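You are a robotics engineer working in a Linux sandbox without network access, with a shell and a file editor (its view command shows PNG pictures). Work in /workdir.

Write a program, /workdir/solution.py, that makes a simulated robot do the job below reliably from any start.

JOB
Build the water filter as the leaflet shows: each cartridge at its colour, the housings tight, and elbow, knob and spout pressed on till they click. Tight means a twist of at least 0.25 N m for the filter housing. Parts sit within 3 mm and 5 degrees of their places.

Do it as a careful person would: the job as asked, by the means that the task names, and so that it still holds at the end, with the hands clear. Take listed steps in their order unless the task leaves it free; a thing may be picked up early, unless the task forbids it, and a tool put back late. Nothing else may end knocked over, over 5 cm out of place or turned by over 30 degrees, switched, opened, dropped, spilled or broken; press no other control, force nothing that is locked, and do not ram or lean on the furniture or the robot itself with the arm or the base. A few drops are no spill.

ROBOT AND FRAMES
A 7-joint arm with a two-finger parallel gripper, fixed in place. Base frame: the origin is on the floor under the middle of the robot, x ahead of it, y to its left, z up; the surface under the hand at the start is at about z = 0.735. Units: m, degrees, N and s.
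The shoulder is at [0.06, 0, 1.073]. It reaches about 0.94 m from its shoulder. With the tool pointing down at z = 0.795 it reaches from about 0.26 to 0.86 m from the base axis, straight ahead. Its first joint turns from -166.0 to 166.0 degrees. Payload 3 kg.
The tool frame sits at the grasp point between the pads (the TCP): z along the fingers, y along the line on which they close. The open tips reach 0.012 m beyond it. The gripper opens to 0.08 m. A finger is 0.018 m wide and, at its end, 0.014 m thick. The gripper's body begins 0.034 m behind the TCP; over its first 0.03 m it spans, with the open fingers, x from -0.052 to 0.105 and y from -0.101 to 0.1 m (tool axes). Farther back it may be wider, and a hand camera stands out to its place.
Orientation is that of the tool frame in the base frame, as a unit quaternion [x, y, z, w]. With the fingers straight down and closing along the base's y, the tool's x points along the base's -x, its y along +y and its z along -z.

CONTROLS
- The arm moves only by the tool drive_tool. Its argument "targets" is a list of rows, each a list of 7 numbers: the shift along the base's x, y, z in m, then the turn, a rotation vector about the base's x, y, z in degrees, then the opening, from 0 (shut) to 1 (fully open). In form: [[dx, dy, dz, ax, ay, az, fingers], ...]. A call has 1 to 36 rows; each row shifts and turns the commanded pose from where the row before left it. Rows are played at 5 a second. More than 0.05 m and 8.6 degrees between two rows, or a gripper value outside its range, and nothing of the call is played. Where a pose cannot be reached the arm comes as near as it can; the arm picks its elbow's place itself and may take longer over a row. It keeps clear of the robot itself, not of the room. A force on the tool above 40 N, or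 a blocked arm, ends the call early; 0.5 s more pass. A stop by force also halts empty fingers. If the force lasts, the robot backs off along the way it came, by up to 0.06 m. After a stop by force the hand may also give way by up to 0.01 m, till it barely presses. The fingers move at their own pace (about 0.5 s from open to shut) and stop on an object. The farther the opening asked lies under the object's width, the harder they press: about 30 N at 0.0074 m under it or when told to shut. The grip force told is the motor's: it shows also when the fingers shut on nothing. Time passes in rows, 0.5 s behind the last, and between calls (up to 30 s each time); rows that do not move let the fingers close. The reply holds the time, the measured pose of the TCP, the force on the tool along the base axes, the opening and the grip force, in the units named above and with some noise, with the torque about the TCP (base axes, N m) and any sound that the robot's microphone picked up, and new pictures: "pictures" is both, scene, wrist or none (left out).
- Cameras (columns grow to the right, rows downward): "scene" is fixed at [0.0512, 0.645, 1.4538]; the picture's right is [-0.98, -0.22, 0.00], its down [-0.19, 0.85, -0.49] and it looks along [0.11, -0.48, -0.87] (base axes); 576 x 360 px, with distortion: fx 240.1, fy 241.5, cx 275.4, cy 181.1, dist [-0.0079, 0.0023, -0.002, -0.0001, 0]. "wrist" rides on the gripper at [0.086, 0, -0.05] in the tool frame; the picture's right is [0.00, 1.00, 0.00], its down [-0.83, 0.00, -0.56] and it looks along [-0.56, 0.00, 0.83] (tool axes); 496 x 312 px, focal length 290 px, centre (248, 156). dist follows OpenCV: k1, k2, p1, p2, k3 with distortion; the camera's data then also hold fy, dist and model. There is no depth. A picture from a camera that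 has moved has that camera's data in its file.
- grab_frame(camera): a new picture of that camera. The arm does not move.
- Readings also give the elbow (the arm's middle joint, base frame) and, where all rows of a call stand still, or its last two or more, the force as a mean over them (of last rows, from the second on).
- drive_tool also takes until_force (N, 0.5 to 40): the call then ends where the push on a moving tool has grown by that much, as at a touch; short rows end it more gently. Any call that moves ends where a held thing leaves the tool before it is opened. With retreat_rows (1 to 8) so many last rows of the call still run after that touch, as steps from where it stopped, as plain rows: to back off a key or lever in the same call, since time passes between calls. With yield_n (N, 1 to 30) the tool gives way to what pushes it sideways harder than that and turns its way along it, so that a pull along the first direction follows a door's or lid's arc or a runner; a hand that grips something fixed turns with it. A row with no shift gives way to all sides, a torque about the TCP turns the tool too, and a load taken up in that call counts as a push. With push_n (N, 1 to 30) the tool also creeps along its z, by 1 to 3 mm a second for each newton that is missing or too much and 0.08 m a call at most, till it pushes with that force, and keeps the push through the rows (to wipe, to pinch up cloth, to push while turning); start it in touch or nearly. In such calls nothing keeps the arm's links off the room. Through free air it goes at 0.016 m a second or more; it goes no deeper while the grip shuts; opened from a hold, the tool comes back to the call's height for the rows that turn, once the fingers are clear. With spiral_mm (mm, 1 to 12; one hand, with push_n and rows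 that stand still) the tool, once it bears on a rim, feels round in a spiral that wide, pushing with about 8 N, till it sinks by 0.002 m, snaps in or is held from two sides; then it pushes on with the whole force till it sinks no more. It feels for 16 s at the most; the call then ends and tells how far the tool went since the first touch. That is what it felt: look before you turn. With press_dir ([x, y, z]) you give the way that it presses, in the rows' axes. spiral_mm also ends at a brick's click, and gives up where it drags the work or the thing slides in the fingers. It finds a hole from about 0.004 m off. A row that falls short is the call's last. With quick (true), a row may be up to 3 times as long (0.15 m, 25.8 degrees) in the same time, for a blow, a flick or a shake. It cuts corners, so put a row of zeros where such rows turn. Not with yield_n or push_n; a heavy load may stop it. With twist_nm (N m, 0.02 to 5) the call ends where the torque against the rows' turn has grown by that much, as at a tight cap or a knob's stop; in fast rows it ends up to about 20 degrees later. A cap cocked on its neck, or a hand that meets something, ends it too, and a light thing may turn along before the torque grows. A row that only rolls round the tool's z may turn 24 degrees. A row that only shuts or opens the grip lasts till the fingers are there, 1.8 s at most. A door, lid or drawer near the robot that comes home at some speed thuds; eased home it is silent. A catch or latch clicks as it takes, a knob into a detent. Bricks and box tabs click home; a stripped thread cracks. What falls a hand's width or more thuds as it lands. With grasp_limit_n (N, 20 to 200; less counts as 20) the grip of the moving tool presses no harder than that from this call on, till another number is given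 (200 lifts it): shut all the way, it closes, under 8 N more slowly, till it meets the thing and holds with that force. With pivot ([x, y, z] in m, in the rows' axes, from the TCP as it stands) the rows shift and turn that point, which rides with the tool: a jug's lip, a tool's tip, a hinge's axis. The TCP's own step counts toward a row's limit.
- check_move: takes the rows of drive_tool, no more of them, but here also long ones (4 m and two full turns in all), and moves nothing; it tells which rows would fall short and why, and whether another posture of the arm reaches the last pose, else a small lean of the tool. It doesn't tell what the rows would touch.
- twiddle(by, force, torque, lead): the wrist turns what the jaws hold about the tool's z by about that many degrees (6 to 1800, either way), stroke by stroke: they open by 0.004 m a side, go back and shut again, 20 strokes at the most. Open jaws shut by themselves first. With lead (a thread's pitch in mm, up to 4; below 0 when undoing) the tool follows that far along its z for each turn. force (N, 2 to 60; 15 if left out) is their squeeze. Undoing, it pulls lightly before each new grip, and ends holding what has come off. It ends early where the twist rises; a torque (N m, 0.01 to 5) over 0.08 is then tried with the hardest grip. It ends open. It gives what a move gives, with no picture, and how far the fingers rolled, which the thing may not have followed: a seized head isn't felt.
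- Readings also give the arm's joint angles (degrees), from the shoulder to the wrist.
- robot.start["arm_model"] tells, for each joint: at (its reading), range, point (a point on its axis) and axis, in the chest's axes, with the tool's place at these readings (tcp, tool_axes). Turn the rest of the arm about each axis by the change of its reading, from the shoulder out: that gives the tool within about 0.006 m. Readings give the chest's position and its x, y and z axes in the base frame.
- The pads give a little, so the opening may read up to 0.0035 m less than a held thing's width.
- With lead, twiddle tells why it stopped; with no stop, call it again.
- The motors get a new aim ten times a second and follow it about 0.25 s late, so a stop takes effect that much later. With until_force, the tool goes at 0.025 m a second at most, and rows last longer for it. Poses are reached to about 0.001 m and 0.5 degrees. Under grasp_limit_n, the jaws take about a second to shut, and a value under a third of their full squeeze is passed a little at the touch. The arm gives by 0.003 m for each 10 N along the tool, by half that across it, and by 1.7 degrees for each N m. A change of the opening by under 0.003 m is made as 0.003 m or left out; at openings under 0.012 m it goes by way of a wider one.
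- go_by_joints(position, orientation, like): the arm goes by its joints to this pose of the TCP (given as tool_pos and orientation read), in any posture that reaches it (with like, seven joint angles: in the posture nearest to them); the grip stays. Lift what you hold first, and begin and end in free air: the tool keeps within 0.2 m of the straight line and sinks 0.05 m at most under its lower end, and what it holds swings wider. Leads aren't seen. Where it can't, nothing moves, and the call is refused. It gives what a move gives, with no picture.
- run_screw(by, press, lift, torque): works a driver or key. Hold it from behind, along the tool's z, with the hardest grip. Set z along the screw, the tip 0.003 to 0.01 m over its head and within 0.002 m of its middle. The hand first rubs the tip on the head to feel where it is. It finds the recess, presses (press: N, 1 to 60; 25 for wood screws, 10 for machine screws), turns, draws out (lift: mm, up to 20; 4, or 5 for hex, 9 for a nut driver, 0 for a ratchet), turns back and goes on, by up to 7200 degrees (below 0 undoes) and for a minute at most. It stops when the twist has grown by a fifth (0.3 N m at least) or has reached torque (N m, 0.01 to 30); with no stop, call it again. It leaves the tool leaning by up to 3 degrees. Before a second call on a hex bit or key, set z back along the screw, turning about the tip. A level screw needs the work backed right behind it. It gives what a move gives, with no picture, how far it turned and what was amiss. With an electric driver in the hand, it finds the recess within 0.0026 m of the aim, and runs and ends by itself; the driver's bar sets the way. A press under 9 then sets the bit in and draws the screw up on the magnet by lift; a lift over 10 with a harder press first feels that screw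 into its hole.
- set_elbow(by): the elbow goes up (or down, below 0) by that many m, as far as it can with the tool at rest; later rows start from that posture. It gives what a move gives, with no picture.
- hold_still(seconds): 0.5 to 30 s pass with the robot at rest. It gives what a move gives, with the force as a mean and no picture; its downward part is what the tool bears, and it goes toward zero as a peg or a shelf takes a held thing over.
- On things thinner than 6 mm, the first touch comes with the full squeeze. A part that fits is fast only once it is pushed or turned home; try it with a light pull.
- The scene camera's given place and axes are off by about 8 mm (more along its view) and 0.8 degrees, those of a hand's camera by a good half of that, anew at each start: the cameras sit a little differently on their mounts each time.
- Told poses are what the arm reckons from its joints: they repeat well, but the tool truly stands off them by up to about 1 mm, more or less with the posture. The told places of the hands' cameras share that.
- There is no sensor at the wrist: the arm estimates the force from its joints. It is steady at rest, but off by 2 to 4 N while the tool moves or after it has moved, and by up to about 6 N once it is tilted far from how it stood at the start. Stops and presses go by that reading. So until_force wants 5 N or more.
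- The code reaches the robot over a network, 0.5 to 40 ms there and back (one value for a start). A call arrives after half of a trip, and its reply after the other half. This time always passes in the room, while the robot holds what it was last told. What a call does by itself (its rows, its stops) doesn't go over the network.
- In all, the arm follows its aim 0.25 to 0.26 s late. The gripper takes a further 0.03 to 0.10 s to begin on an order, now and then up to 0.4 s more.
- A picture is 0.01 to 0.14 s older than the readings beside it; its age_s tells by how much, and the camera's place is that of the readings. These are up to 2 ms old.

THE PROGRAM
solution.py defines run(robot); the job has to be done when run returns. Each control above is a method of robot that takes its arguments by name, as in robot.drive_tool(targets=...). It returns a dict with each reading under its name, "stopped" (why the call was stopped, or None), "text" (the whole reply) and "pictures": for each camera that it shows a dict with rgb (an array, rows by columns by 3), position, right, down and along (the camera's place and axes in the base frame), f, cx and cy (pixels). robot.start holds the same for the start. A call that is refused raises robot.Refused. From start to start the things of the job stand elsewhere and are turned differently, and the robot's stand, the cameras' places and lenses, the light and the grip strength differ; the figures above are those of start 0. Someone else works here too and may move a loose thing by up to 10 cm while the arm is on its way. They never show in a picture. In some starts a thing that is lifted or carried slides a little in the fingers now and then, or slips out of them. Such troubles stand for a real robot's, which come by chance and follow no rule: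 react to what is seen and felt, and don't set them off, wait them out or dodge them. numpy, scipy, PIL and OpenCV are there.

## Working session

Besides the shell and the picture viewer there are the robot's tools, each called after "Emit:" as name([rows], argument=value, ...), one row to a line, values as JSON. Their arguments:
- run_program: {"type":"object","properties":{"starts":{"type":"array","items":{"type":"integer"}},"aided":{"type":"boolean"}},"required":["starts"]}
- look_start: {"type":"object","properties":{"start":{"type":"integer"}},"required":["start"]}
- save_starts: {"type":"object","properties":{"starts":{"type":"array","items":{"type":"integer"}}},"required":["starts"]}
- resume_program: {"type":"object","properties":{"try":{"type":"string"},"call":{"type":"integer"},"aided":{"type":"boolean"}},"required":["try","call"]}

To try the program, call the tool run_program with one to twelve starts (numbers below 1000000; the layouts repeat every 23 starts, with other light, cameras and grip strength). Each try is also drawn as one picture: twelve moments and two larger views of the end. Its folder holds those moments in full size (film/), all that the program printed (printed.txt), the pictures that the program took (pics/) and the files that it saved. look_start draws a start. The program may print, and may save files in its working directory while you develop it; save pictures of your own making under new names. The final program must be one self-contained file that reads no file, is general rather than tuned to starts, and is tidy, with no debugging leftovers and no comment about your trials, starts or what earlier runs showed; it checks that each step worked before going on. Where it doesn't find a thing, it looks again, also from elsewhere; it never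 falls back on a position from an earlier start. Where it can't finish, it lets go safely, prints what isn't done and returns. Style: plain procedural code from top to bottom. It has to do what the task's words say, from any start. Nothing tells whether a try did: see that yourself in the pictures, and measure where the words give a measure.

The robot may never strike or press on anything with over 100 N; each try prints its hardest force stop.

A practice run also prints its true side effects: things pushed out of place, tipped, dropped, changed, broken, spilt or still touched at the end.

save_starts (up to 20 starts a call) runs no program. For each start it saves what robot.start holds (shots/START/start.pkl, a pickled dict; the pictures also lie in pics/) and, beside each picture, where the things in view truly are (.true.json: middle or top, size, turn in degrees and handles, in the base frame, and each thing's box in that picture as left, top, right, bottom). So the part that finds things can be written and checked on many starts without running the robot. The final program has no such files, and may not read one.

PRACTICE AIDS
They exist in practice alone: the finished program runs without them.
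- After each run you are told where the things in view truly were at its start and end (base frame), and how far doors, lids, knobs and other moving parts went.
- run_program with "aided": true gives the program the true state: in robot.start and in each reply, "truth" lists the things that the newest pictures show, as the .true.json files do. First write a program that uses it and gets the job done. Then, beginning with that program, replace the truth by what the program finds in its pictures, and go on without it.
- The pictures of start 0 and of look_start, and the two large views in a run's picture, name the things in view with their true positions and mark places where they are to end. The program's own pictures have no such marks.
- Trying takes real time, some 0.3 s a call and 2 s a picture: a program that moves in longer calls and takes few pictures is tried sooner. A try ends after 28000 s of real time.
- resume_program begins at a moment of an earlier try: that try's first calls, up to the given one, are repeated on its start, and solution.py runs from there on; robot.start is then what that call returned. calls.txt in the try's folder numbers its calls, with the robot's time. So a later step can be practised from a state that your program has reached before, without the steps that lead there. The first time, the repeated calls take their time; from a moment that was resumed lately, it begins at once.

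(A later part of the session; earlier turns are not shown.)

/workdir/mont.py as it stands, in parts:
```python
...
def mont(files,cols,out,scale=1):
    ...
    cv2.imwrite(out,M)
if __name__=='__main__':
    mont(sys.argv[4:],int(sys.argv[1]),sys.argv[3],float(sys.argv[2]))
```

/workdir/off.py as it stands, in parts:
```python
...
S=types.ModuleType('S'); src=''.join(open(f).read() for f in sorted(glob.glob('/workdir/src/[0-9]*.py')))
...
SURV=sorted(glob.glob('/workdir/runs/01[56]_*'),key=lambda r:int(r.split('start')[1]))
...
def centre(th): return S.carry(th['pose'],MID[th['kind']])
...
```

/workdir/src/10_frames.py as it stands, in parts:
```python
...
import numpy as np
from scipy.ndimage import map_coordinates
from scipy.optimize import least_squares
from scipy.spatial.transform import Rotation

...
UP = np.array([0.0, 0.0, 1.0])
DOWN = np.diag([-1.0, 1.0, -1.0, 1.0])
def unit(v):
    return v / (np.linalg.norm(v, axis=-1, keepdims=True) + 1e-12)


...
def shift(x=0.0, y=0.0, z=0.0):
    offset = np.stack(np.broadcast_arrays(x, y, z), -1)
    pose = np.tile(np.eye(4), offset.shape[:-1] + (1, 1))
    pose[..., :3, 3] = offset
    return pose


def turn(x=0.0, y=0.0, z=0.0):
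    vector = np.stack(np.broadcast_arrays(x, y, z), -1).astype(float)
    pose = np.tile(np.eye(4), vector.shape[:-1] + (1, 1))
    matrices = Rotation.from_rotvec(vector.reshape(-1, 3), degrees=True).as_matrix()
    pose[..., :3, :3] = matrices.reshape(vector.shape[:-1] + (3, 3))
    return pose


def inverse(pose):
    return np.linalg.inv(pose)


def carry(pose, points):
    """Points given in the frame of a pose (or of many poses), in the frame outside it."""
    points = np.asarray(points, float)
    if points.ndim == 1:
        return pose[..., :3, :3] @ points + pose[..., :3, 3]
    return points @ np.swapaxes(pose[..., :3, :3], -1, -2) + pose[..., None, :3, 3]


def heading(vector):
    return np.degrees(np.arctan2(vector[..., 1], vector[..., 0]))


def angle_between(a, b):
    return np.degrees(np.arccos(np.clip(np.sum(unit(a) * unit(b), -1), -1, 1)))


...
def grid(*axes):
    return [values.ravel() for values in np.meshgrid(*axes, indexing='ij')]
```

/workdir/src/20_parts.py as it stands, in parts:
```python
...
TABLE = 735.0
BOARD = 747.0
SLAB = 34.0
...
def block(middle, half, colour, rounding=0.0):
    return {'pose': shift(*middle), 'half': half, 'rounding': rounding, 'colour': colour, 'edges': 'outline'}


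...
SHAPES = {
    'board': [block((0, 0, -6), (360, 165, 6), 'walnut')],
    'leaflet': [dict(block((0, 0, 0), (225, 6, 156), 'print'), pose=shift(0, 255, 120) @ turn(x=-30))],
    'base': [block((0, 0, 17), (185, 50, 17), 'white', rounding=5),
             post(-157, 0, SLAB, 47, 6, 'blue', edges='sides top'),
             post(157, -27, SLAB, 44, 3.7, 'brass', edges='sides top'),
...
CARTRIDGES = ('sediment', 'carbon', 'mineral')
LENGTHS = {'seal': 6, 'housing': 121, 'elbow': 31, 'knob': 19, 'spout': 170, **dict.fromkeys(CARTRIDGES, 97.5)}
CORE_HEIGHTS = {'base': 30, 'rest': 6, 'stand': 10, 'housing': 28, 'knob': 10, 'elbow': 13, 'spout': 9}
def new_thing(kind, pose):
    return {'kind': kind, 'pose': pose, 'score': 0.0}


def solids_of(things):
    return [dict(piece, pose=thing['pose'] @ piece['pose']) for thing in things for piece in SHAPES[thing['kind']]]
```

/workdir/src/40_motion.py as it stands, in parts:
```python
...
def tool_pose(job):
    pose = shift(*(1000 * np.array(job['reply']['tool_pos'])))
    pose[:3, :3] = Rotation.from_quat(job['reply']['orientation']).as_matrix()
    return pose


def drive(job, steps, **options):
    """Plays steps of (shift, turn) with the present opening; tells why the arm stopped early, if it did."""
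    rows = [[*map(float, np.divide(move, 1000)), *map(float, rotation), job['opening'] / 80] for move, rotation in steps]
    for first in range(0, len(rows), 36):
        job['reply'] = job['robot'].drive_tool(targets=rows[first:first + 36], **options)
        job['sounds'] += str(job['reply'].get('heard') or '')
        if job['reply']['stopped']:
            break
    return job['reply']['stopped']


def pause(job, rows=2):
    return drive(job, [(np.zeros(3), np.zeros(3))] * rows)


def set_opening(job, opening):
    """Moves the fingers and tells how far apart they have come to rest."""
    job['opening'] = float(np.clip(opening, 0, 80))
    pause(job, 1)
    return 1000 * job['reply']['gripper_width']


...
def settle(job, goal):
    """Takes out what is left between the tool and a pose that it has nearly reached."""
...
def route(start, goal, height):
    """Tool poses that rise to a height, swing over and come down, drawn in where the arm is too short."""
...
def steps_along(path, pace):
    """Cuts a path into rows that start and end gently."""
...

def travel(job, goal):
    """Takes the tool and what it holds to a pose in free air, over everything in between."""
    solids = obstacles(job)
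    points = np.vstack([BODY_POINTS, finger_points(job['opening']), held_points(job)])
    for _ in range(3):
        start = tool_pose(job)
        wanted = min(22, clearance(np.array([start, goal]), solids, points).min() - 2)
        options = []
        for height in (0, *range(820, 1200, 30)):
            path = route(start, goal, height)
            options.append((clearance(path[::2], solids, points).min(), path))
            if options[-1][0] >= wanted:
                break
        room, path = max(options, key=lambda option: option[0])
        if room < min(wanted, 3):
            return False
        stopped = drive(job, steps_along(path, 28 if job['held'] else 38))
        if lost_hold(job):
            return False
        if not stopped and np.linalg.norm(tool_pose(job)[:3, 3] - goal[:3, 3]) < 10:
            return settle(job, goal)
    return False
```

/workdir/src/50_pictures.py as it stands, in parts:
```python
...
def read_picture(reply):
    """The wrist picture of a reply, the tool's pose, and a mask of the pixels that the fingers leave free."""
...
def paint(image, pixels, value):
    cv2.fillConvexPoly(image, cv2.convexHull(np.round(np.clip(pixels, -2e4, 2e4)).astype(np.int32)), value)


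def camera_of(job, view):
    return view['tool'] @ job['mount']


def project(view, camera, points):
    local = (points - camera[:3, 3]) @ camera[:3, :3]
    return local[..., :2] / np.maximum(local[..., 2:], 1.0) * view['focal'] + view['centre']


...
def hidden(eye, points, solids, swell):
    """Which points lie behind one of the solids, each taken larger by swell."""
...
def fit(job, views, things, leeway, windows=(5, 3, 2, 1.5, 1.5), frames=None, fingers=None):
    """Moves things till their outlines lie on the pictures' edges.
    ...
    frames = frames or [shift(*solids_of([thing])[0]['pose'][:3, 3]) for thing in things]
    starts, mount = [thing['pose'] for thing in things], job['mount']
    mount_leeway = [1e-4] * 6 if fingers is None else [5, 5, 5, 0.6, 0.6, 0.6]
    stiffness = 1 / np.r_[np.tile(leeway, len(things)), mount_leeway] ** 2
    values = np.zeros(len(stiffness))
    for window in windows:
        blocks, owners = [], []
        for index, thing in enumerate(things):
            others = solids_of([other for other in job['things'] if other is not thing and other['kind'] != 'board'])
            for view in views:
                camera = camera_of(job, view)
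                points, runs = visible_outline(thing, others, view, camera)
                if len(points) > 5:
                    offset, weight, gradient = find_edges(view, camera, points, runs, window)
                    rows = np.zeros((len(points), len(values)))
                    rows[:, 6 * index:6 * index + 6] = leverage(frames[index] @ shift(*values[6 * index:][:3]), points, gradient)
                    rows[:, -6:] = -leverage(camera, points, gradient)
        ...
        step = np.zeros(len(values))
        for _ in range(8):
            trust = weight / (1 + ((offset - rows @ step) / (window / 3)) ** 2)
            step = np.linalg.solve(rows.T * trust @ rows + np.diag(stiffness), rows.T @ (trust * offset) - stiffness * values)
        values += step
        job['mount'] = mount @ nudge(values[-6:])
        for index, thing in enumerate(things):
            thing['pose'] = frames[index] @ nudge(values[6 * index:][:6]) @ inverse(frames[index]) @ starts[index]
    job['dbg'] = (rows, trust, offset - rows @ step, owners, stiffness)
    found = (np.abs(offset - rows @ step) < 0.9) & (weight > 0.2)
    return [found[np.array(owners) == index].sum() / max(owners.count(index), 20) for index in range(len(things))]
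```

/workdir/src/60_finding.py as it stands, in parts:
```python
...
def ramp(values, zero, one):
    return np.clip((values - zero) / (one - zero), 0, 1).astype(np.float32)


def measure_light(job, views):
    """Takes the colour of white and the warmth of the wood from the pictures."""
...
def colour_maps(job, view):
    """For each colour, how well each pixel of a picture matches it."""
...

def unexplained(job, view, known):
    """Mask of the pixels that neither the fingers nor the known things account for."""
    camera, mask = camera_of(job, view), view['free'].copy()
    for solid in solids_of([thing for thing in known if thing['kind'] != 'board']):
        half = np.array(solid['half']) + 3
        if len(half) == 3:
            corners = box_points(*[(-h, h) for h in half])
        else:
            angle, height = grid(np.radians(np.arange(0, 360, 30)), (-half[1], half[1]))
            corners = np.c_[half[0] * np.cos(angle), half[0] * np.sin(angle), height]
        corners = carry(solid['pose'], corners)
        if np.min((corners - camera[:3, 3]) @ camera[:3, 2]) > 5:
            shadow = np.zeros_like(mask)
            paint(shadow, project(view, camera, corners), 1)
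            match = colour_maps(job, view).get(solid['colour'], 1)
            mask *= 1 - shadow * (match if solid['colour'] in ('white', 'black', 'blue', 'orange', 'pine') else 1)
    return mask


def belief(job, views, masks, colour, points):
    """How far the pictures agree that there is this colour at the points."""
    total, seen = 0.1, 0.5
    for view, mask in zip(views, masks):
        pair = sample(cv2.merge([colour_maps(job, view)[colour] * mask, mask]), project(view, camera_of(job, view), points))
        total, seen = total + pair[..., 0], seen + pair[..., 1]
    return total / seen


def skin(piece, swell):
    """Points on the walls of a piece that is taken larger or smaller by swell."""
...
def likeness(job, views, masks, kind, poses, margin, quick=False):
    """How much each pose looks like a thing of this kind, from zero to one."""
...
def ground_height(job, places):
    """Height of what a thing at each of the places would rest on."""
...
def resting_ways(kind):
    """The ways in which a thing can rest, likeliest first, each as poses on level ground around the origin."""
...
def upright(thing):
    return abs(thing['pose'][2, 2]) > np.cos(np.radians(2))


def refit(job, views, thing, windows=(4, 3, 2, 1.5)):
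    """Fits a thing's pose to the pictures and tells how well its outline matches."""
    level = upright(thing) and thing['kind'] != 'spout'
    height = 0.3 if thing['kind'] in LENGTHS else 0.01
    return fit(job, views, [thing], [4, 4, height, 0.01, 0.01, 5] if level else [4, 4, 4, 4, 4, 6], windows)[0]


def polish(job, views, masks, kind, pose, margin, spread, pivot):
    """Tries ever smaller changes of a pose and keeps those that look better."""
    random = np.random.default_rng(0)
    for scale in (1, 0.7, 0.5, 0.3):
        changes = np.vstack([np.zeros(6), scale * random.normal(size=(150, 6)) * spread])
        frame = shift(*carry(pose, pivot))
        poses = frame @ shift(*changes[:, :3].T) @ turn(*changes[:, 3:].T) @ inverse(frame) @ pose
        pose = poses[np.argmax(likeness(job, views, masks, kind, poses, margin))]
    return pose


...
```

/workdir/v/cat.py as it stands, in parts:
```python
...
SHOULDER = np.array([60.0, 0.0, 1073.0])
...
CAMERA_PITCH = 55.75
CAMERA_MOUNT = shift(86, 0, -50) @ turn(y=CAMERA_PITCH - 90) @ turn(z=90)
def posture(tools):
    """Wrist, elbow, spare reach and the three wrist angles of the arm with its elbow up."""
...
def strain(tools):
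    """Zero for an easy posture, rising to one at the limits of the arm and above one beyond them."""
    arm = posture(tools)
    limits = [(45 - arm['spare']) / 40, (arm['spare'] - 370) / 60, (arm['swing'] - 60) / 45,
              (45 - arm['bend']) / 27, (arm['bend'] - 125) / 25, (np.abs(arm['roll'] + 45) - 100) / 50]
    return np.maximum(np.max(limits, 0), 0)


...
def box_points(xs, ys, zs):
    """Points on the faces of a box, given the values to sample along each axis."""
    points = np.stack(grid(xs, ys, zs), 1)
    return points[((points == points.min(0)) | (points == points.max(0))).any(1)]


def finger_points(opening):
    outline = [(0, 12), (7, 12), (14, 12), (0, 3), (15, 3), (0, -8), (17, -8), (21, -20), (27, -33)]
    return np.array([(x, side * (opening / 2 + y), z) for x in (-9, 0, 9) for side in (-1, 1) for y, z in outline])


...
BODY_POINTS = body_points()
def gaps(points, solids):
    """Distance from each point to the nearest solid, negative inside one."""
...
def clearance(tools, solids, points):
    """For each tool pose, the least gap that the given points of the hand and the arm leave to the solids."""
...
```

```bash
cd /workdir && cp -r src src_bak1 && python3 - <<'E'
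import re
def sub(f,a,b,n=1):
    s=open(f).read(); assert a in s,(f,a); open(f,'w').write(s.replace(a,b) if n==0 else s.replace(a,b,n))
sub('src/10_frames.py','from scipy.ndimage import map_coordinates\nfrom scipy.optimize import least_squares\n','')
sub('src/20_parts.py',"return {'kind': kind, 'pose': pose, 'score': 0.0}","return {'kind': kind, 'shape': SHAPES[kind], 'pose': pose, 'score': 0.0}")
sub('src/20_parts.py',"for piece in SHAPES[thing['kind']]]\n","""for piece in thing['shape']]


def things_but(job, *left_out):
    return [thing for thing in job['things'] if all(thing is not other for other in left_out)]


def middle_of(thing):
    return carry(thing['pose'], UP * LENGTHS.get(thing['kind'], SLAB) / 2)


def obstacles(job, *left_out):
    table = block((700, 0, TABLE - 100), (3000, 3000, 100), 'pine')
    return [table] + solids_of(things_but(job, job['held'], *left_out))
""")
sub('src/50_pictures.py',"    job['dbg'] = (rows, trust, offset - rows @ step, owners, stiffness)\n","")
sub('src/50_pictures.py',"others = solids_of([other for other in job['things'] if other is not thing and other['kind'] != 'board'])","others = solids_of([other for other in things_but(job, thing, job['held']) if other['kind'] != 'board'])")
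# finding
s=open('src/60_finding.py').read()
a=s.index('def unexplained'); b=s.index('def belief')
s=s[:a]+'''def silhouette(job, view, solid, swell):
    """Mask of the pixels that a solid, taken larger by swell, covers in a picture."""
    camera, mask = camera_of(job, view), np.zeros_like(view['free'])
    half = np.array(solid['half']) + swell
    if len(half) == 3:
        corners = box_points(*[np.linspace(-h, h, 5) for h in half])
    else:
        angle, height = grid(np.radians(np.arange(0, 360, 30)), (-half[1], half[1]))
        corners = np.c_[half[0] * np.cos(angle), half[0] * np.sin(angle), height]
    corners = carry(solid['pose'], corners)
    ahead = (corners - camera[:3, 3]) @ camera[:3, 2] > 5
    if ahead.any():
        paint(mask, project(view, camera, corners[ahead]), 1)
    return mask


def unexplained(job, view, known):
    """Mask of the pixels that neither the fingers nor the known things account for."""
    mask = view['free'].copy()
    for solid in solids_of([thing for thing in known if thing['kind'] != 'board']):
        plain = solid['colour'] in ('white', 'black', 'blue', 'orange', 'pine')
        mask *= 1 - silhouette(job, view, solid, 3) * (colour_maps(job, view)[solid['colour']] if plain else 1)
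    return mask


'''+s[b:]
a=s.index('def polish')
s=s[:a]+'''def polish(job, views, masks, thing, margin, spread, frame):
    """Tries ever smaller changes of a thing's pose, along the axes of a frame, and keeps those that look better."""
    random = np.random.default_rng(0)
    for scale in (1, 0.7, 0.5, 0.3):
        changes = np.vstack([np.zeros(6), scale * random.normal(size=(150, 6)) * spread])
        poses = frame @ shift(*changes[:, :3].T) @ turn(*changes[:, 3:].T) @ inverse(frame) @ thing['pose']
        thing['pose'] = poses[np.argmax(likeness(job, views, masks, thing['kind'], poses, margin))]


def search(job, views, kind, centre, radius):
    """The likeliest thing of a kind within a radius that isn't known yet, with a score up to one."""
    masks = [unexplained(job, view, things_but(job, job['held'])) for view in views]
    margin = {'board': 14, 'base': 10}.get(kind, 5)
    span = np.arange(-radius, radius, 0.8 * margin)
    places = np.stack(grid(centre[0] + span, centre[1] + span, [0]), 1)
    places = places[(np.hypot(*(places - centre)[:, :2].T) < radius) & (np.hypot(*(places - SHOULDER)[:, :2].T) < 1100)]
    places[:, 2] = BOARD if kind in ('board', 'base') else ground_height(job, places)
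    if kind == 'stand' and (places[:, 2] > TABLE).any():
        places = places[places[:, 2] > TABLE]
    if kind != 'board':
        core = skin(SHAPES[kind][0], -5) if kind == 'seal' else [(0, 0, CORE_HEIGHTS.get(kind, 16))]
        hint = belief(job, views, masks, SHAPES[kind][kind == 'housing']['colour'], places[:, None] + core).mean(1)
        places = places[np.argsort(-hint)[:np.clip(np.sum(hint > 0.5), 50, 1500)]]
    found = []
    for ways in resting_ways(kind):
        poses = (shift(*places.T)[:, None] @ ways).reshape(-1, 4, 4)
        poses = poses[np.argsort(-likeness(job, views, masks, kind, poses, margin, quick=True))[:800]]
        thing = new_thing(kind, poses[np.argmax(likeness(job, views, masks, kind, poses, margin))])
        spread = [margin / 2, margin / 2, 0, 0, 0, 3] if upright(thing) else [2, 2, 2, 3, 3, 4]
        polish(job, views, masks, thing, margin, spread, shift(*solids_of([thing])[0]['pose'][:3, 3]))
        edges = refit(job, views, thing, (margin, 0.7 * margin, 3, 2, 1.5))
        thing['score'] = edges * likeness(job, views, masks, kind, thing['pose'][None], margin)[0]
        found.append(thing)
    return max(found, key=lambda thing: thing['score'] + 0.03 * (thing is found[0]))


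def search_spout(job, views, stand):
    """The spout as it sits on its stand."""
    masks = [unexplained(job, view, things_but(job, stand)) for view in views]
    yaw, lean = grid(np.arange(0, 360, 4), (0, 3, 6))
    poses = stand['pose'] @ shift(z=12.5) @ turn(z=yaw) @ turn(x=lean)
    thing = new_thing('spout', poses[np.argmax(likeness(job, views, masks, 'spout', poses, 6))])
    polish(job, views, masks, thing, 6, [0.3, 0.3, 0, 1.2, 1.2, 3], stand['pose'] @ shift(z=22))
    edges = fit(job, views, [thing], [0.5, 0.5, 0.2, 2, 2, 3], (4, 3, 2, 1.5))[0]
    thing['score'] = edges * likeness(job, views, masks, 'spout', thing['pose'][None], 6)[0]
    return thing

'''
open('src/60_finding.py','w').write(s)

s=open('src/40_motion.py').read()
s=s.replace('''def pause(job, rows=2):
    return drive(job, [(np.zeros(3), np.zeros(3))] * rows)
''','''def pause(job, rows=1, **options):
    return drive(job, [(np.zeros(3), np.zeros(3))] * rows, **options)
''').replace('''    pause(job, 1)
    return 1000''','''    pause(job)
    return 1000''')
s=s.replace('''        job['sounds'] += str(job['reply'].get('heard') or '')
''','''        job['sounds'] += str(job['reply'].get('heard') or '')
        if job['held']:
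            job['held']['pose'] = tool_pose(job) @ job['grip']
''')
a=s.index('def travel')
s=s[:a]+'''def hand_points(job):
    """Points, in the tool's frame, on the hand and on what it holds."""
    points = [BODY_POINTS, finger_points(1000 * job['reply']['gripper_width'])]
    if job['held']:
        points += [carry(job['grip'], skin(piece, 0)) for piece in job['held']['shape']]
    return np.vstack(points)


def lost_hold(job):
    """Whether the part that was held has left the fingers."""
    if not job['held']:
        return False
    if job['held']['kind'] == 'seal':
        return job['reply']['gripper_force'] < 0.5
    return 1000 * job['reply']['gripper_width'] < job['width'] - 5


def travel(job, goal):
    """Takes the tool and what it holds to a pose in free air, over everything in between."""
    solids, points = obstacles(job), hand_points(job)
    for _ in range(3):
        options = []
        for height in (0, *range(810, 1200, 25)):
            path = route(tool_pose(job), goal, height)
            probed = path[np.r_[0:len(path):2, -1]]
            room, plan = clearance(probed, solids, points), carry(probed, points[::7])[..., :2]
            wanted = [room[end] - 2 + 0.3 * np.linalg.norm(plan - plan[end], axis=2).max(1) for end in (0, -1)]
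            options.append((np.min(room - np.minimum(np.minimum(*wanted), 22)), room, path))
            if options[-1][0] >= 0:
                break
        _, room, path = max(options, key=lambda option: option[0])
        if room.min() < min(room[0] - 2, room[-1] - 2, 3):
            return False
        stopped = drive(job, steps_along(path, 28 if job['held'] else 38))
        if lost_hold(job):
            return False
        if not stopped and np.linalg.norm(tool_pose(job)[:3, 3] - goal[:3, 3]) < 10:
            return settle(job, goal)
    return False

'''
open('src/40_motion.py','w').write(s)
E
cat > src/65_looking.py <<'E'

# ---------------------------------------------------------------------------- looking

GOOD_SCORE = 0.27
SURVEY_VIEWS = ((-330, -60, -45, 60, 400), (-330, -60, 45, 60, 400), (-100, -80, 90, 70, 380), (-60, -60, 0, 80, 350),
                (0, -40, -60, 55, 330), (100, -80, -75, 70, 380), (340, -80, -45, 60, 400), (340, -80, 45, 60, 400),
                (100, -60, 30, 45, 380))


def take_picture(job):
    pause(job, pictures='wrist')
    return read_picture(job['reply'])


def past_held(job, view):
    """A picture with the held part blanked out."""
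    masks = [1 - silhouette(job, view, solid, 4) for solid in solids_of([job['held']] if job['held'] else [])]
    return dict(view, free=np.prod([view['free']] + masks, 0))


def viewpoints(target, distance):
    """Tool poses within easy reach that aim the camera at a target, with the yaw, pitch and distance of each."""
    yaw, pitch, scale = grid(np.arange(-90, 181, 15), np.arange(35, 91, 5), (0.85, 1, 1.15, 1.3))
    tools = turn(z=heading(target - SHOULDER) + yaw) @ turn(y=pitch - CAMERA_PITCH) @ DOWN
    cameras = tools @ CAMERA_MOUNT
    tools[:, :3, 3] = target - distance * scale[:, None] * cameras[:, :3, 2] - cameras[:, :3, 3]
    easy = strain(tools) < 0.8
    return tools[easy], yaw[easy], pitch[easy], scale[easy]


def look_from_above(job, target, yaw, pitch, distance):
    """A list with one picture of a place, taken from well above everything; empty if the arm can't get there."""
    tools, yaws, pitches, scales = viewpoints(target, distance)
    costs = np.abs(yaws - yaw) / 30 + np.abs(pitches - pitch) / 15 + 3 * np.abs(scales - 1)
    for tool in [tools[k] for k in np.argsort(costs) if tools[k, 2, 3] > 970][:2]:
        if travel(job, tool):
            return [past_held(job, take_picture(job))]
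    return []


def observe(job, thing, distance, count, target=None):
    """Pictures of a thing, or of one place on it, from several sides on which nothing hides it."""
    target = middle_of(thing) if target is None else target
    tools, _, pitches, scales = viewpoints(target, distance)
    if len(tools):
        free = clearance(tools, obstacles(job), hand_points(job)) > 30
        tools, pitches, scales = tools[free], pitches[free], scales[free]
    eyes = (tools @ CAMERA_MOUNT)[:, :3, 3]
    marks = target + np.array([(0, 0, 0), (12, 0, 5), (-12, 0, 5), (0, 12, 5), (0, -12, 5)])
    rays = marks[:, None] + np.linspace(0.06, 0.8, 16)[:, None] * (eyes[:, None] - marks)[:, :, None]
    costs = 5 * (gaps(rays, obstacles(job, thing)).min(2) < 2).mean(1) + np.abs(pitches - 50) / 40 + 2 * scales + strain(tools)
    views = []
    for _ in range(count + 2):
        if len(views) < count and len(tools):
            here = tool_pose(job)
            best = np.argmin(costs + np.abs(posture(tools)['roll'] - posture(here)['roll']) / 200)
            costs += 3 * ramp(angle_between(eyes - target, eyes[best] - target), 60, 0)
            if travel(job, tools[best]):
                views.append(past_held(job, take_picture(job)))
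    return views


def first_of(job, kind):
    return next(thing for thing in job['things'] if thing['kind'] == kind)


def facing_away(pose):
    """A pose, turned round if need be so that its y leads away from the robot."""
    return pose @ turn(z=180) if carry(inverse(pose), SHOULDER)[1] > 0 else pose


def survey(job):
    """Finds the base, sets the camera's place on the hand right by it, and then finds everything else."""
    for bearings in ((-40, 10, 60), (35, -15, -65)):
        targets = [carry(shift(SHOULDER[0]) @ turn(z=bearing), (680, 0, TABLE)) for bearing in bearings]
        views = [view for target in targets for view in look_from_above(job, target, 0, 60, 580)]
        if not views:
            continue
        measure_light(job, views)
        base = search(job, views, 'base', np.array([500, 100, 0]), 700)
        for x, y, *view in SURVEY_VIEWS:
            views += look_from_above(job, carry(facing_away(base['pose']), (x, y, 0)), *view)
        measure_light(job, views)
        base = search(job, views, 'base', base['pose'][:3, 3], 130)
        fingers = dict(views[0], rgb=np.median([view['rgb'] for view in views], 0).astype(np.float32))
        if fit(job, views, [base], [10, 10, 5, 0.02, 0.02, 3], (12, 9, 7, 5, 3, 2, 1.5), fingers=fingers)[0] > 0.5:
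            break
        job['mount'] = CAMERA_MOUNT
    else:
        return False
    job.update(base=base, things=[base], survey=views)
    board = search(job, views, 'board', base['pose'][:3, 3], 130)
    board['pose'] = facing_away(board['pose'])
    job['things'] += [board, new_thing('leaflet', board['pose'])]
    for kind in ('stand', 'rest', *['seal'] * 3, *['housing'] * 3, 'carbon', 'mineral', 'sediment', 'knob', 'elbow'):
        job['things'].append(search(job, views, kind, base['pose'][:3, 3], 620))
    job['things'].append(search_spout(job, views, first_of(job, 'stand')))
    sharp = [thing for thing in job['things'] if thing['kind'] in ('seal', 'knob', *CARTRIDGES)
             and upright(thing) and thing['score'] > GOOD_SCORE]
    fit(job, views, [base] + sharp, [4, 4, 0.3, 0.01, 0.01, 3], (3, 2, 1.5), fingers=fingers)
    for thing in job['things']:
        if thing['kind'] in LENGTHS and thing['score'] < 0.2:
            locate(job, thing)
    return True


def rate(job, views, thing):
    """How well a thing, where it is thought to be, matches the pictures."""
    masks = [unexplained(job, view, things_but(job, thing, job['held'])) for view in views]
    edges = fit(job, views, [thing], [0.01] * 6, (1.5,))[0]
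    return edges * likeness(job, views, masks, thing['kind'], thing['pose'][None], 5)[0]


def find_again(job, views, thing, radius):
    """Updates a thing's pose and score from new pictures, if they show it within a radius of its last place."""
    others = dict(job, things=things_but(job, thing))
    kept = dict(thing)
    refit(others, views, kept, (6, 4, 3, 2, 1.5))
    kept['score'] = rate(others, views, kept)
    options = [search(others, views, thing['kind'], middle_of(thing), radius), kept]
    if thing['kind'] == 'spout':
        options.append(search_spout(others, views, first_of(job, 'stand')))
    best = max(options, key=lambda option: option['score'])
    print('   find_again', thing['kind'], radius, [round(float(o['score']), 2) for o in options], 'moved', middle_of(best) - middle_of(thing))  # DEBUG
    if best['score'] < GOOD_SCORE * (0.6 if thing['kind'] == 'spout' else 1):
        return False
    thing.update(pose=best['pose'], score=best['score'])
    return True


def locate(job, thing):
    """Looks closely at a thing; where it isn't found, looks around it and then over the whole table."""
    distance = {'housing': 270, 'spout': 300, 'base': 380, **dict.fromkeys(CARTRIDGES, 250)}.get(thing['kind'], 200)
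    for wide in (0, 1, 2, None):
        before = middle_of(thing)
        if find_again(job, observe(job, thing, distance, 3), thing, 25 if wide == 0 else 40):
            if np.linalg.norm(middle_of(thing) - before) < 45:
                return True
        elif wide is not None:
            around = np.r_[before[:2], BOARD]
            if wide == 0:
                places = [(around, yaw, 65, 430) for yaw in (-60, 0, 60)]
            else:
                places = [(carry(facing_away(job['base']['pose']), (x, y - 70 * wide + 70, 0)), yaw * (3 - 2 * wide), pitch, far + 60)
                          for x, y, yaw, pitch, far in SURVEY_VIEWS]
            views = [view for place in places for view in look_from_above(job, *place)]
            if thing['kind'] == 'spout':
                find_again(job, views, first_of(job, 'stand'), 130)
            find_again(job, views, thing, (200, 700, 900)[wide])
    return False

E
cat > src/70_planning.py <<'E'

# ---------------------------------------------------------------------------- planning

SPINS = turn(z=np.arange(0, 360, 7.5))
SEAL_SQUEEZE = 36.0
KEYED = ('elbow', 'spout')


def holds(places, yaws, tilts, width, backs=(0,), cost=0.0, steepest=0):
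    """Ways to hold a part; those that lean no more than steepest will do for fitting it."""
    return [{'pose': shift(*place) @ turn(z=yaw) @ turn(y=tilt) @ DOWN @ shift(z=-back), 'width': width,
             'cost': cost + back / 10, 'final': abs(tilt) <= steepest and not back}
            for place in places for yaw in yaws for tilt in tilts for back in backs]


def ways_to_hold(kind):
    near, far = range(-25, 26, 5), [tilt for tilt in range(-140, 141, 10) if abs(tilt) > 25]
    if kind == 'seal':
        return (holds([(0, 0, 3.5)], [0], range(-20, 21, 5), 55, steepest=20) +
                holds([(0, 0, 13.5)], [0], range(-10, 11, 5), 55, cost=3, steepest=10))
    if kind in CARTRIDGES:
        return (holds([(0, 0, 79)], [0], [*near, *far], 33.4, steepest=50) +
                holds([(0, 0, 64), (0, 0, 49)], [0], far, 33.4, (0, 4), cost=0.2, steepest=50))
    if kind == 'housing':
        return (holds([(0, 0, 103)], [0], near, 52, steepest=25) + holds([(0, 0, 92)], [0], far, 52, (0, 5), cost=0.6) +
                holds([(0, 0, 75), (0, 0, 58)], [0], far, 52, (0, 5)))
    if kind == 'knob':
        return (holds([(0, 0, 14.5), (0, 0, 16.5)], [0], range(-40, 41, 5), 26.4, steepest=40) +
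                holds([(0, 0, 10), (0, 0, 16)], [0], far, 26.4, (0, 4), cost=1))
    if kind == 'elbow':
        return (holds([(0, 0, 20)], (0, 180), range(-50, 51, 5), 26, steepest=50) +
                holds([(0, 0, 20)], (-30, -15, 15, 30, 150, 165, 195, 210), range(-50, 51, 10), 26, cost=0.3, steepest=50) +
                holds([(0, 0, 20)], (0, 180), (-90, -75, -60, 60, 75, 90), 26, (0, 4), cost=0.5) +
                holds([(-5.5, 0, 23.6)], (-90, 90), range(-120, 121, 5), 37, (0, 2, 4), cost=0.5, steepest=-1))
    arc = [(0, -35 + 35 * np.cos(a), 130 + 35 * np.sin(a)) for a in np.radians((70, 90))]
    return holds(arc, (-90, 90), range(-35, 36, 5), 10, steepest=35)


def grips_for(kind):
    """The ways to hold a part in which the hand doesn't foul it; one for fitting also has to show its foot."""
    grips, shape = [], SHAPES[kind]
    for grip in ways_to_hold(kind):
        palm = gaps(carry(grip['pose'], BODY_POINTS), shape).min()
        fingers = gaps(carry(grip['pose'], finger_points(grip['width'] + 6)), shape).min()
        camera = grip['pose'] @ CAMERA_MOUNT
        foot = (shape[0]['half'][0] + 1) * unit(camera[:3, 3] * [1, 1, 0])
        shown = angle_between(foot - camera[:3, 3], camera[:3, 2]) < 25.5 and not hidden(camera[:3, 3], foot[None], shape, 0)[0]
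        if palm > 5 and fingers > 0.5:
            grips.append(dict(grip, final=grip['final'] and shown))
    return {key: np.array([grip[key] for grip in grips]) for key in grips[0]}


def raised(tools, distance):
    """Tool poses drawn back as nearly upward as the part between the fingers allows."""
    closing = tools[..., :3, 1]
    return shift(*(distance * unit(UP - closing[..., 2:] * closing)).T) @ tools


def efforts(tools, widths, solids, rise, closed=None):
    """How awkward it is to grip or let go at each tool pose and to rise from it; infinite where it can't be done."""
    shape, widths = tools.shape[:-2], np.broadcast_to(widths, tools.shape[:-2]).ravel()
    tools = tools.reshape(-1, 4, 4)
    tilt, slope = angle_between(tools[:, :3, 2], -UP), np.abs(tools[:, 2, 1])
    load = np.maximum(strain(tools), strain(shift(z=rise) @ tools))
    costs = np.full(len(tools), np.inf)
    for width in np.unique(widths):
        chosen = np.flatnonzero((widths == width) & (load < 0.95) & (tilt < 95) & (slope < 0.5))
        tips = np.vstack([finger_points(width + 7), finger_points(closed or width)])
        if len(chosen):
            fingers = clearance(tools[chosen], solids, tips)
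            chosen, fingers = chosen[fingers > 0.7], fingers[fingers > 0.7]
        if len(chosen):
            body = np.min([clearance(raised(tools[chosen], d), solids, BODY_POINTS) for d in (0, 40)], 0)
            costs[chosen] = np.where(body > 3.5, 1.5 * ramp(body, 14, 3) + ramp(fingers, 5, 0), np.inf)
    costs += 2 * load ** 2 + (tilt / 60) ** 2 + 4 * slope + np.abs(posture(tools)['roll']) / 400
    return costs.reshape(shape)


def alike_poses(kind, pose):
    """All the poses in which a part would look the same."""
    if kind in KEYED:
        return pose[None]
    if abs(pose[2, 2]) < 0.9:
        pose = pose @ turn(z=heading(pose[2, :3]))
    poses = pose @ SPINS
    return np.vstack([poses, poses @ shift(z=LENGTHS[kind]) @ turn(x=180)]) if kind in (*CARTRIDGES, 'seal') else poses


def free_spots(job, part):
    """Level, open places on the board or the table before it, the handiest first."""
    spots = carry(first_of(job, 'board')['pose'], np.stack(grid(np.arange(-400, 401, 40), np.arange(-290, 100, 30), [0]), 1))
    around = spots[:, None] + 65 * SPINS[::4, :3, 0]
    heights = ground_height(job, around.reshape(-1, 3)).reshape(len(spots), -1)
    spots[:, 2] = around[..., 2] = heights[:, :1].ravel()[0] * 0 + 0
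    spots[:, 2], around[..., 2] = heights[:, 0], heights
    masks = [view['free'] for view in job['survey']]
    wood = belief(job, job['survey'], masks, 'pine', around).min(1)
    room = gaps(spots, solids_of(things_but(job, part, first_of(job, 'board'))))
    usable = (np.ptp(heights, axis=1) < 1) & (room > 70) & ((heights[:, 0] > TABLE) | (wood > 0.35))
    costs = np.abs(np.hypot(*(spots - SHOULDER)[:, :2].T) - 520) - 2 * np.minimum(room, 190)
    chosen = []
    for spot in spots[usable][np.argsort(costs[usable])]:
        if all(np.linalg.norm(spot - other) > 130 for other in chosen):
            chosen.append(spot)
    return chosen[:3]


def stops_for(job, part, spot):
    """Poses in which a part can be put down at a spot, first standing and then lying; alike ones share a row."""
    if part['kind'] == 'spout':
        return [(first_of(job, 'stand')['pose'] @ shift(z=12.5) @ SPINS)[:, None]]
    ways = [shift(*spot) @ way for way in resting_ways(part['kind'])[:3]]
    if part['kind'] == 'elbow':
        return [ways[0][:, None], np.vstack(ways[1:])[::2, None]]
    stops = [(ways[0] @ SPINS)[None]]
    if len(ways) > 1:
        stops.append(ways[1][::2, None] @ turn(z=[0, 180]))
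    return stops


def plan_move(job, part, seat, rise):
    """The best way to bring a part to its seat, or else to a stop from which it can be taken there.

    Tells the cost, the tool's pose and the width for the grip, and the poses in which the part may be put down,
    which are None for the seat; or None if there is no way.
    """
    kind, solids = part['kind'], obstacles(job, part)
    grips = grips_for(kind)
    tools = alike_poses(kind, part['pose'])[:, None] @ grips['pose']
    picking = efforts(tools, grips['width'], solids, 40, SEAL_SQUEEZE if kind == 'seal' else None) + grips['cost']
    final = grips['final']
    ahead = np.full(len(final), np.inf)
    ahead[final] = efforts(alike_poses(kind, seat)[:len(SPINS), None] @ grips['pose'][final], grips['width'][final], solids, rise).min(0)
    goals = [None] * len(final)
    for spot in free_spots(job, part):
        for stops in stops_for(job, part, spot):
            if (picking + ahead).min() > 6 + 6 * any(goal is not None for goal in goals):
                table = efforts(stops[:, :, None] @ grips['pose'], grips['width'], solids, 40).min(1)
                table = table + (table + grips['cost'] + ahead).min(1, keepdims=True) + 2
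                for index in np.flatnonzero(table.min(0) < ahead):
                    ahead[index], goals[index] = table[:, index].min(), stops[table[:, index].argmin()]
    total = picking + ahead
    spin, index = np.unravel_index(np.argmin(total), total.shape)
    if not np.isfinite(total[spin, index]):
        return None
    return {'cost': total[spin, index], 'tool': tools[spin, index], 'width': grips['width'][index],
            'pose': alike_poses(kind, part['pose'])[spin], 'stop': goals[index]}

E
python3 - <<'E'
s=open('/workdir/src/70_planning.py').read()
s=s.replace("    spots[:, 2] = around[..., 2] = heights[:, :1].ravel()[0] * 0 + 0\n","")
open('/workdir/src/70_planning.py','w').write(s)
E
cat > t_plan.py <<'E'
from off import *
import sys
ST=[('seal',(x,0,47),40) for x in S.BOSSES]+[(k,(x,0,52),32) for k,x in zip(S.CARTRIDGES,S.BOSSES)]+[('housing',(x,0,49),113) for x in S.BOSSES]+[('elbow',(-157,0,34),25),('knob',(157,-27,34),22),('spout',(157,24,34),30)]
def go(run):
    V=load(run); T=pickle.load(open(run+'/things.pkl','rb'))
    for t in T: t['shape']=S.SHAPES[t['kind']]
    job=dict(things=T,held=None,mount=np.load(run+'/mount2.npy'),survey=V,base=T[0]); S.measure_light(job,V)
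    out=[]; t0=time.time(); done=[]
    for kind,p,rise in ST:
        seat=job['base']['pose']@S.shift(*p)
        c=[t for t in T if t['kind']==kind and not any(t is d for d in done)]
        plans=[(S.plan_move(job,t,seat,rise),t) for t in c]
        ok=[q for q in plans if q[0]]
        part=min(ok,key=lambda q:q[0]['cost'])[1] if ok else c[0]
        o=kind[:3]
        for n in range(4):
            pl=S.plan_move(job,part,seat,rise) if n else [q[0] for q in plans if q[1] is part][0]
            if not pl: o+=' FAIL'; break
            g=S.inverse(pl['pose'])@pl['tool']; th=np.degrees(np.arctan2(-g[2,0]*-1,-g[2,2]))
            o+=f" c{pl['cost']:.1f}(t{th:.0f},h{g[2,3]:.0f}"+(f",y{S.heading(g[:3,1])-90:.0f}" if kind in S.KEYED else '')+')'
            if pl['stop'] is None: break
            part['pose']=pl['stop'][0]; o+='>S' if S.upright(part) else '>L'
        part['pose']=seat@S.shift(z={'seal':-13,'housing':-9}.get(kind,0)); done.append(part); out.append(o)
    print(run[-7:],' | '.join(out),round(time.time()-t0),flush=True)
for run in SURV:
    if len(sys.argv)>1 and run.split('start')[1] not in sys.argv[1:]: continue
    go(run)
E
(python3 t_plan.py 0 1 2 3 4 9 > a.txt 2>&1 & python3 t_plan.py 10 11 13 14 15 18 20 > b.txt 2>&1; wait); cat a.txt b.txt
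```

```text
_start0 sea c1.8(t0,h4) | sea c1.9(t-0,h4) | sea c2.1(t-5,h4) | sed c1.7(t-30,h79) | car c0.1(t-5,h79) | min c3.5(t-50,h79) | hou c0.1(t-5,h103) | hou c4.8(t90,h75)>S c0.4(t10,h103) | hou FAIL | elb c5.0(t15,h20,y-180)>S c2.7(t50,h20,y-150) | kno c3.5(t-15,h16) | spo c0.4(t-15,h165,y90) 69
_start1 sea c1.8(t0,h3) | sea c1.9(t-0,h4) | sea c2.2(t-5,h4) | sed c0.7(t-20,h79) | car c0.1(t-0,h79) | min c0.2(t-5,h79) | hou c0.3(t-5,h103) | hou c9.4(t100,h57)>L c5.2(t60,h95)>S c0.4(t10,h103) | hou c5.6(t70,h94)>S c0.4(t15,h103) | elb FAIL | kno c3.4(t-15,h16) | spo c0.5(t-15,h165,y90) 67
_start2 sea c1.8(t-5,h4) | sea c1.9(t-0,h3) | sea c2.1(t-5,h3) | sed c0.1(t-10,h79) | car c0.1(t-0,h79) | min c0.4(t10,h79) | hou c0.1(t-5,h103) | hou c5.1(t60,h95)>S c0.4(t10,h103) | hou c5.3(t-60,h95)>S c0.4(t15,h103) | elb c4.9(t15,h20,y-180)>S c2.8(t50,h20,y-150) | kno c2.9(t-15,h17) | spo c0.6(t-15,h165,y90) 45
_start3 sea c3.0(t5,h3) | sea c3.3(t5,h4) | sea c3.4(t10,h4) | sed c0.2(t-5,h79) | car c0.1(t5,h79) | min c0.0(t5,h79) | hou c4.9(t90,h75)>S c0.1(t10,h103) | hou c4.5(t90,h75)>S c0.1(t10,h103) | hou c4.9(t-60,h95)>S c0.1(t10,h103) | elb c4.1(t15,h20,y-180)>S c1.9(t45,h20,y-180) | kno c3.1(t-20,h16) | spo c0.3(t-10,h165,y90) 73
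_start4 sea c1.9(t0,h4) | sea c2.4(t5,h4) | sea c3.2(t10,h4) | sed FAIL | car c0.0(t0,h79) | min c0.1(t-10,h79) | hou c5.3(t90,h75)>S c0.2(t10,h103) | hou c5.0(t-60,h94)>S c0.2(t10,h103) | hou c6.4(t90,h75)>S c0.3(t10,h103) | elb c4.1(t15,h20,y-180)>S c1.9(t45,h20,y-180) | kno c2.7(t-15,h16) | spo c0.6(t-15,h165,y90) 66
_start9 sea c2.2(t5,h4) | sea c2.4(t0,h4) | sea c2.5(t5,h4) | sed c4.0(t-50,h79) | car c3.5(t-50,h79) | min c5.0(t90,h79)>S c0.2(t10,h79) | hou c0.0(t5,h103) | hou c5.2(t90,h75)>S c0.2(t10,h103) | hou c6.4(t-70,h94)>S c0.3(t10,h103) | elb c4.1(t15,h20,y-180)>S c1.9(t45,h20,y-180) | kno c3.0(t-15,h16) | spo c0.2(t-10,h165,y90) 68
start10 sea c2.2(t5,h4) | sea c4.7(t-0,h14) | sea c4.7(t0,h14) | sed c6.2(t80,h65)>S c0.1(t10,h79) | car c4.9(t-60,h79)>S c0.1(t15,h79) | min c0.0(t5,h79) | hou c0.0(t0,h103) | hou c5.4(t60,h95)>S c0.1(t10,h103) | hou c5.6(t-70,h94)>S c0.2(t10,h103) | elb FAIL | kno c3.0(t-15,h16) | spo c0.2(t-10,h165,y90) 100
start11 sea c2.0(t-10,h4) | sea c2.2(t-10,h4) | sea c2.3(t-15,h4) | sed c2.7(t-40,h79) | car c0.4(t-10,h79) | min c0.4(t-15,h79) | hou c0.4(t-15,h103) | hou c5.1(t90,h75)>S c0.5(t-15,h103) | hou c8.0(t80,h76)>S c0.6(t20,h103) | elb FAIL | kno c3.7(t-25,h16) | spo c1.2(t-25,h165,y90) 40
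start13 sea c1.7(t0,h4) | sea c2.1(t-5,h4) | sea c2.5(t-10,h4) | sed FAIL | car c0.2(t-5,h79) | min c3.4(t-50,h79) | hou c4.8(t90,h75)>S c0.4(t10,h103) | hou c5.5(t90,h75)>S c0.4(t15,h103) | hou c8.0(t90,h75)>S c0.5(t15,h103) | elb c4.9(t15,h20,y-180)>S c2.6(t50,h20,y-165) | kno c3.6(t-15,h17) | spo c1.0(t-20,h165,y90) 44
start14 sea c1.7(t5,h4) | sea c2.1(t5,h4) | sea c2.5(t-5,h4) | sed FAIL | car c0.0(t-0,h79) | min c0.1(t-10,h79) | hou c0.0(t5,h103) | hou c5.4(t-60,h95)>S c0.3(t10,h103) | hou c5.3(t-60,h94)>S c0.4(t15,h103) | elb c4.1(t15,h20,y-180)>S c1.9(t45,h20,y-180) | kno c3.6(t-25,h16) | spo c1.3(t-25,h165,y90) 62
start15 sea c1.8(t-0,h4) | sea c1.9(t0,h3) | sea c2.1(t-5,h4) | sed c0.3(t-10,h79) | car c0.3(t10,h79) | min c0.1(t-5,h79) | hou c5.2(t90,h75)>S c0.4(t10,h103) | hou c5.5(t90,h75)>S c0.4(t10,h103) | hou FAIL | elb FAIL | kno c2.8(t-15,h17) | spo c0.6(t-15,h165,y90) 71
start18 sea c2.2(t0,h3) | sea c2.2(t0,h4) | sea c2.2(t0,h3) | sed c0.1(t0,h79) | car c0.2(t10,h79) | min c0.1(t0,h79) | hou c0.0(t-0,h103) | hou c4.6(t90,h75)>S c0.2(t10,h103) | hou c5.1(t60,h94)>S c0.3(t10,h103) | elb FAIL | kno c3.6(t40,h16) | spo c2.3(t-0,h165,y-90) 74
start20 sea c1.9(t-0,h4) | sea c2.4(t0,h4) | sea c2.5(t-5,h4) | sed c3.0(t-40,h79) | car c0.0(t5,h79) | min c0.0(t-0,h79) | hou c4.7(t90,h75)>S c0.1(t10,h103) | hou c4.8(t90,h75)>S c0.2(t10,h103) | hou c5.2(t-60,h95)>S c0.4(t10,h103) | elb FAIL | kno c2.8(t-15,h16) | spo c0.4(t-15,h165,y90) 19
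```

```bash
cd /workdir && cat > dbg_plan.py <<'E'
from off import *
import sys
def setup(n):
    run=[r for r in SURV if r.endswith('start%d'%n)][0]
    V=load(run); T=pickle.load(open(run+'/things.pkl','rb'))
    for t in T: t['shape']=S.SHAPES[t['kind']]
    job=dict(things=T,held=None,mount=np.load(run+'/mount2.npy'),survey=V,base=T[0]); S.measure_light(job,V); return job
def topview(job,name):
    im=np.full((900,900,3),255,np.uint8); f=lambda p:(int(650-p[1]*.75),int(850-p[0]*.75))
    for r in (700,800,900): cv2.circle(im,f((60,0)),int(r*.75),(200,200,200),1)
    for t in job['things']:
        for s in S.solids_of([t]):
            h=s['half']
            if len(h)==3: P=S.box_points(*[(-x,x) for x in h])
            else:
                a,z=S.grid(np.radians(np.arange(0,360,20)),(-h[1],h[1])); P=np.c_[h[0]*np.cos(a),h[0]*np.sin(a),z]
            P=np.array([f(p) for p in S.carry(s['pose'],P)],np.int32)
            cv2.polylines(im,[cv2.convexHull(P)],True,{'blue':(255,0,0),'orange':(0,128,255),'black':(0,0,0),'clear':(200,180,0)}.get(s['colour'],(120,120,120)),1)
    cv2.putText(im,name,(20,40),0,1,(0,0,255),2); return im
if __name__=='__main__':
    ims=[topview(setup(int(n)),n) for n in sys.argv[1:]]
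    mont(ims,3,'v/a.png') 
E
cat mont.py; python3 dbg_plan.py 0 4 13 14 15 1; python3 -c "
import cv2; a=cv2.imread('/workdir/v/a.png'); print(a.shape); cv2.imwrite('/workdir/v/a.png',cv2.resize(a,None,fx=.65,fy=.65,interpolation=cv2.INTER_AREA))"
```

```text
import sys,cv2,numpy as np
def mont(files,cols,out,scale=1):
    ims=[cv2.imread(f) if isinstance(f,str) else f for f in files]
    h=max(i.shape[0] for i in ims); w=max(i.shape[1] for i in ims)
    rows=(len(ims)+cols-1)//cols
    M=np.zeros((rows*h,cols*w,3),np.uint8)
    for k,i in enumerate(ims):
        M[k//cols*h:k//cols*h+i.shape[0],k%cols*w:k%cols*w+i.shape[1]]=i
    if scale!=1: M=cv2.resize(M,None,fx=scale,fy=scale,interpolation=cv2.INTER_CUBIC if scale>1 else cv2.INTER_AREA)
    cv2.imwrite(out,M)
if __name__=='__main__':
    mont(sys.argv[4:],int(sys.argv[1]),sys.argv[3],float(sys.argv[2]))
(1800, 2700, 3)
```

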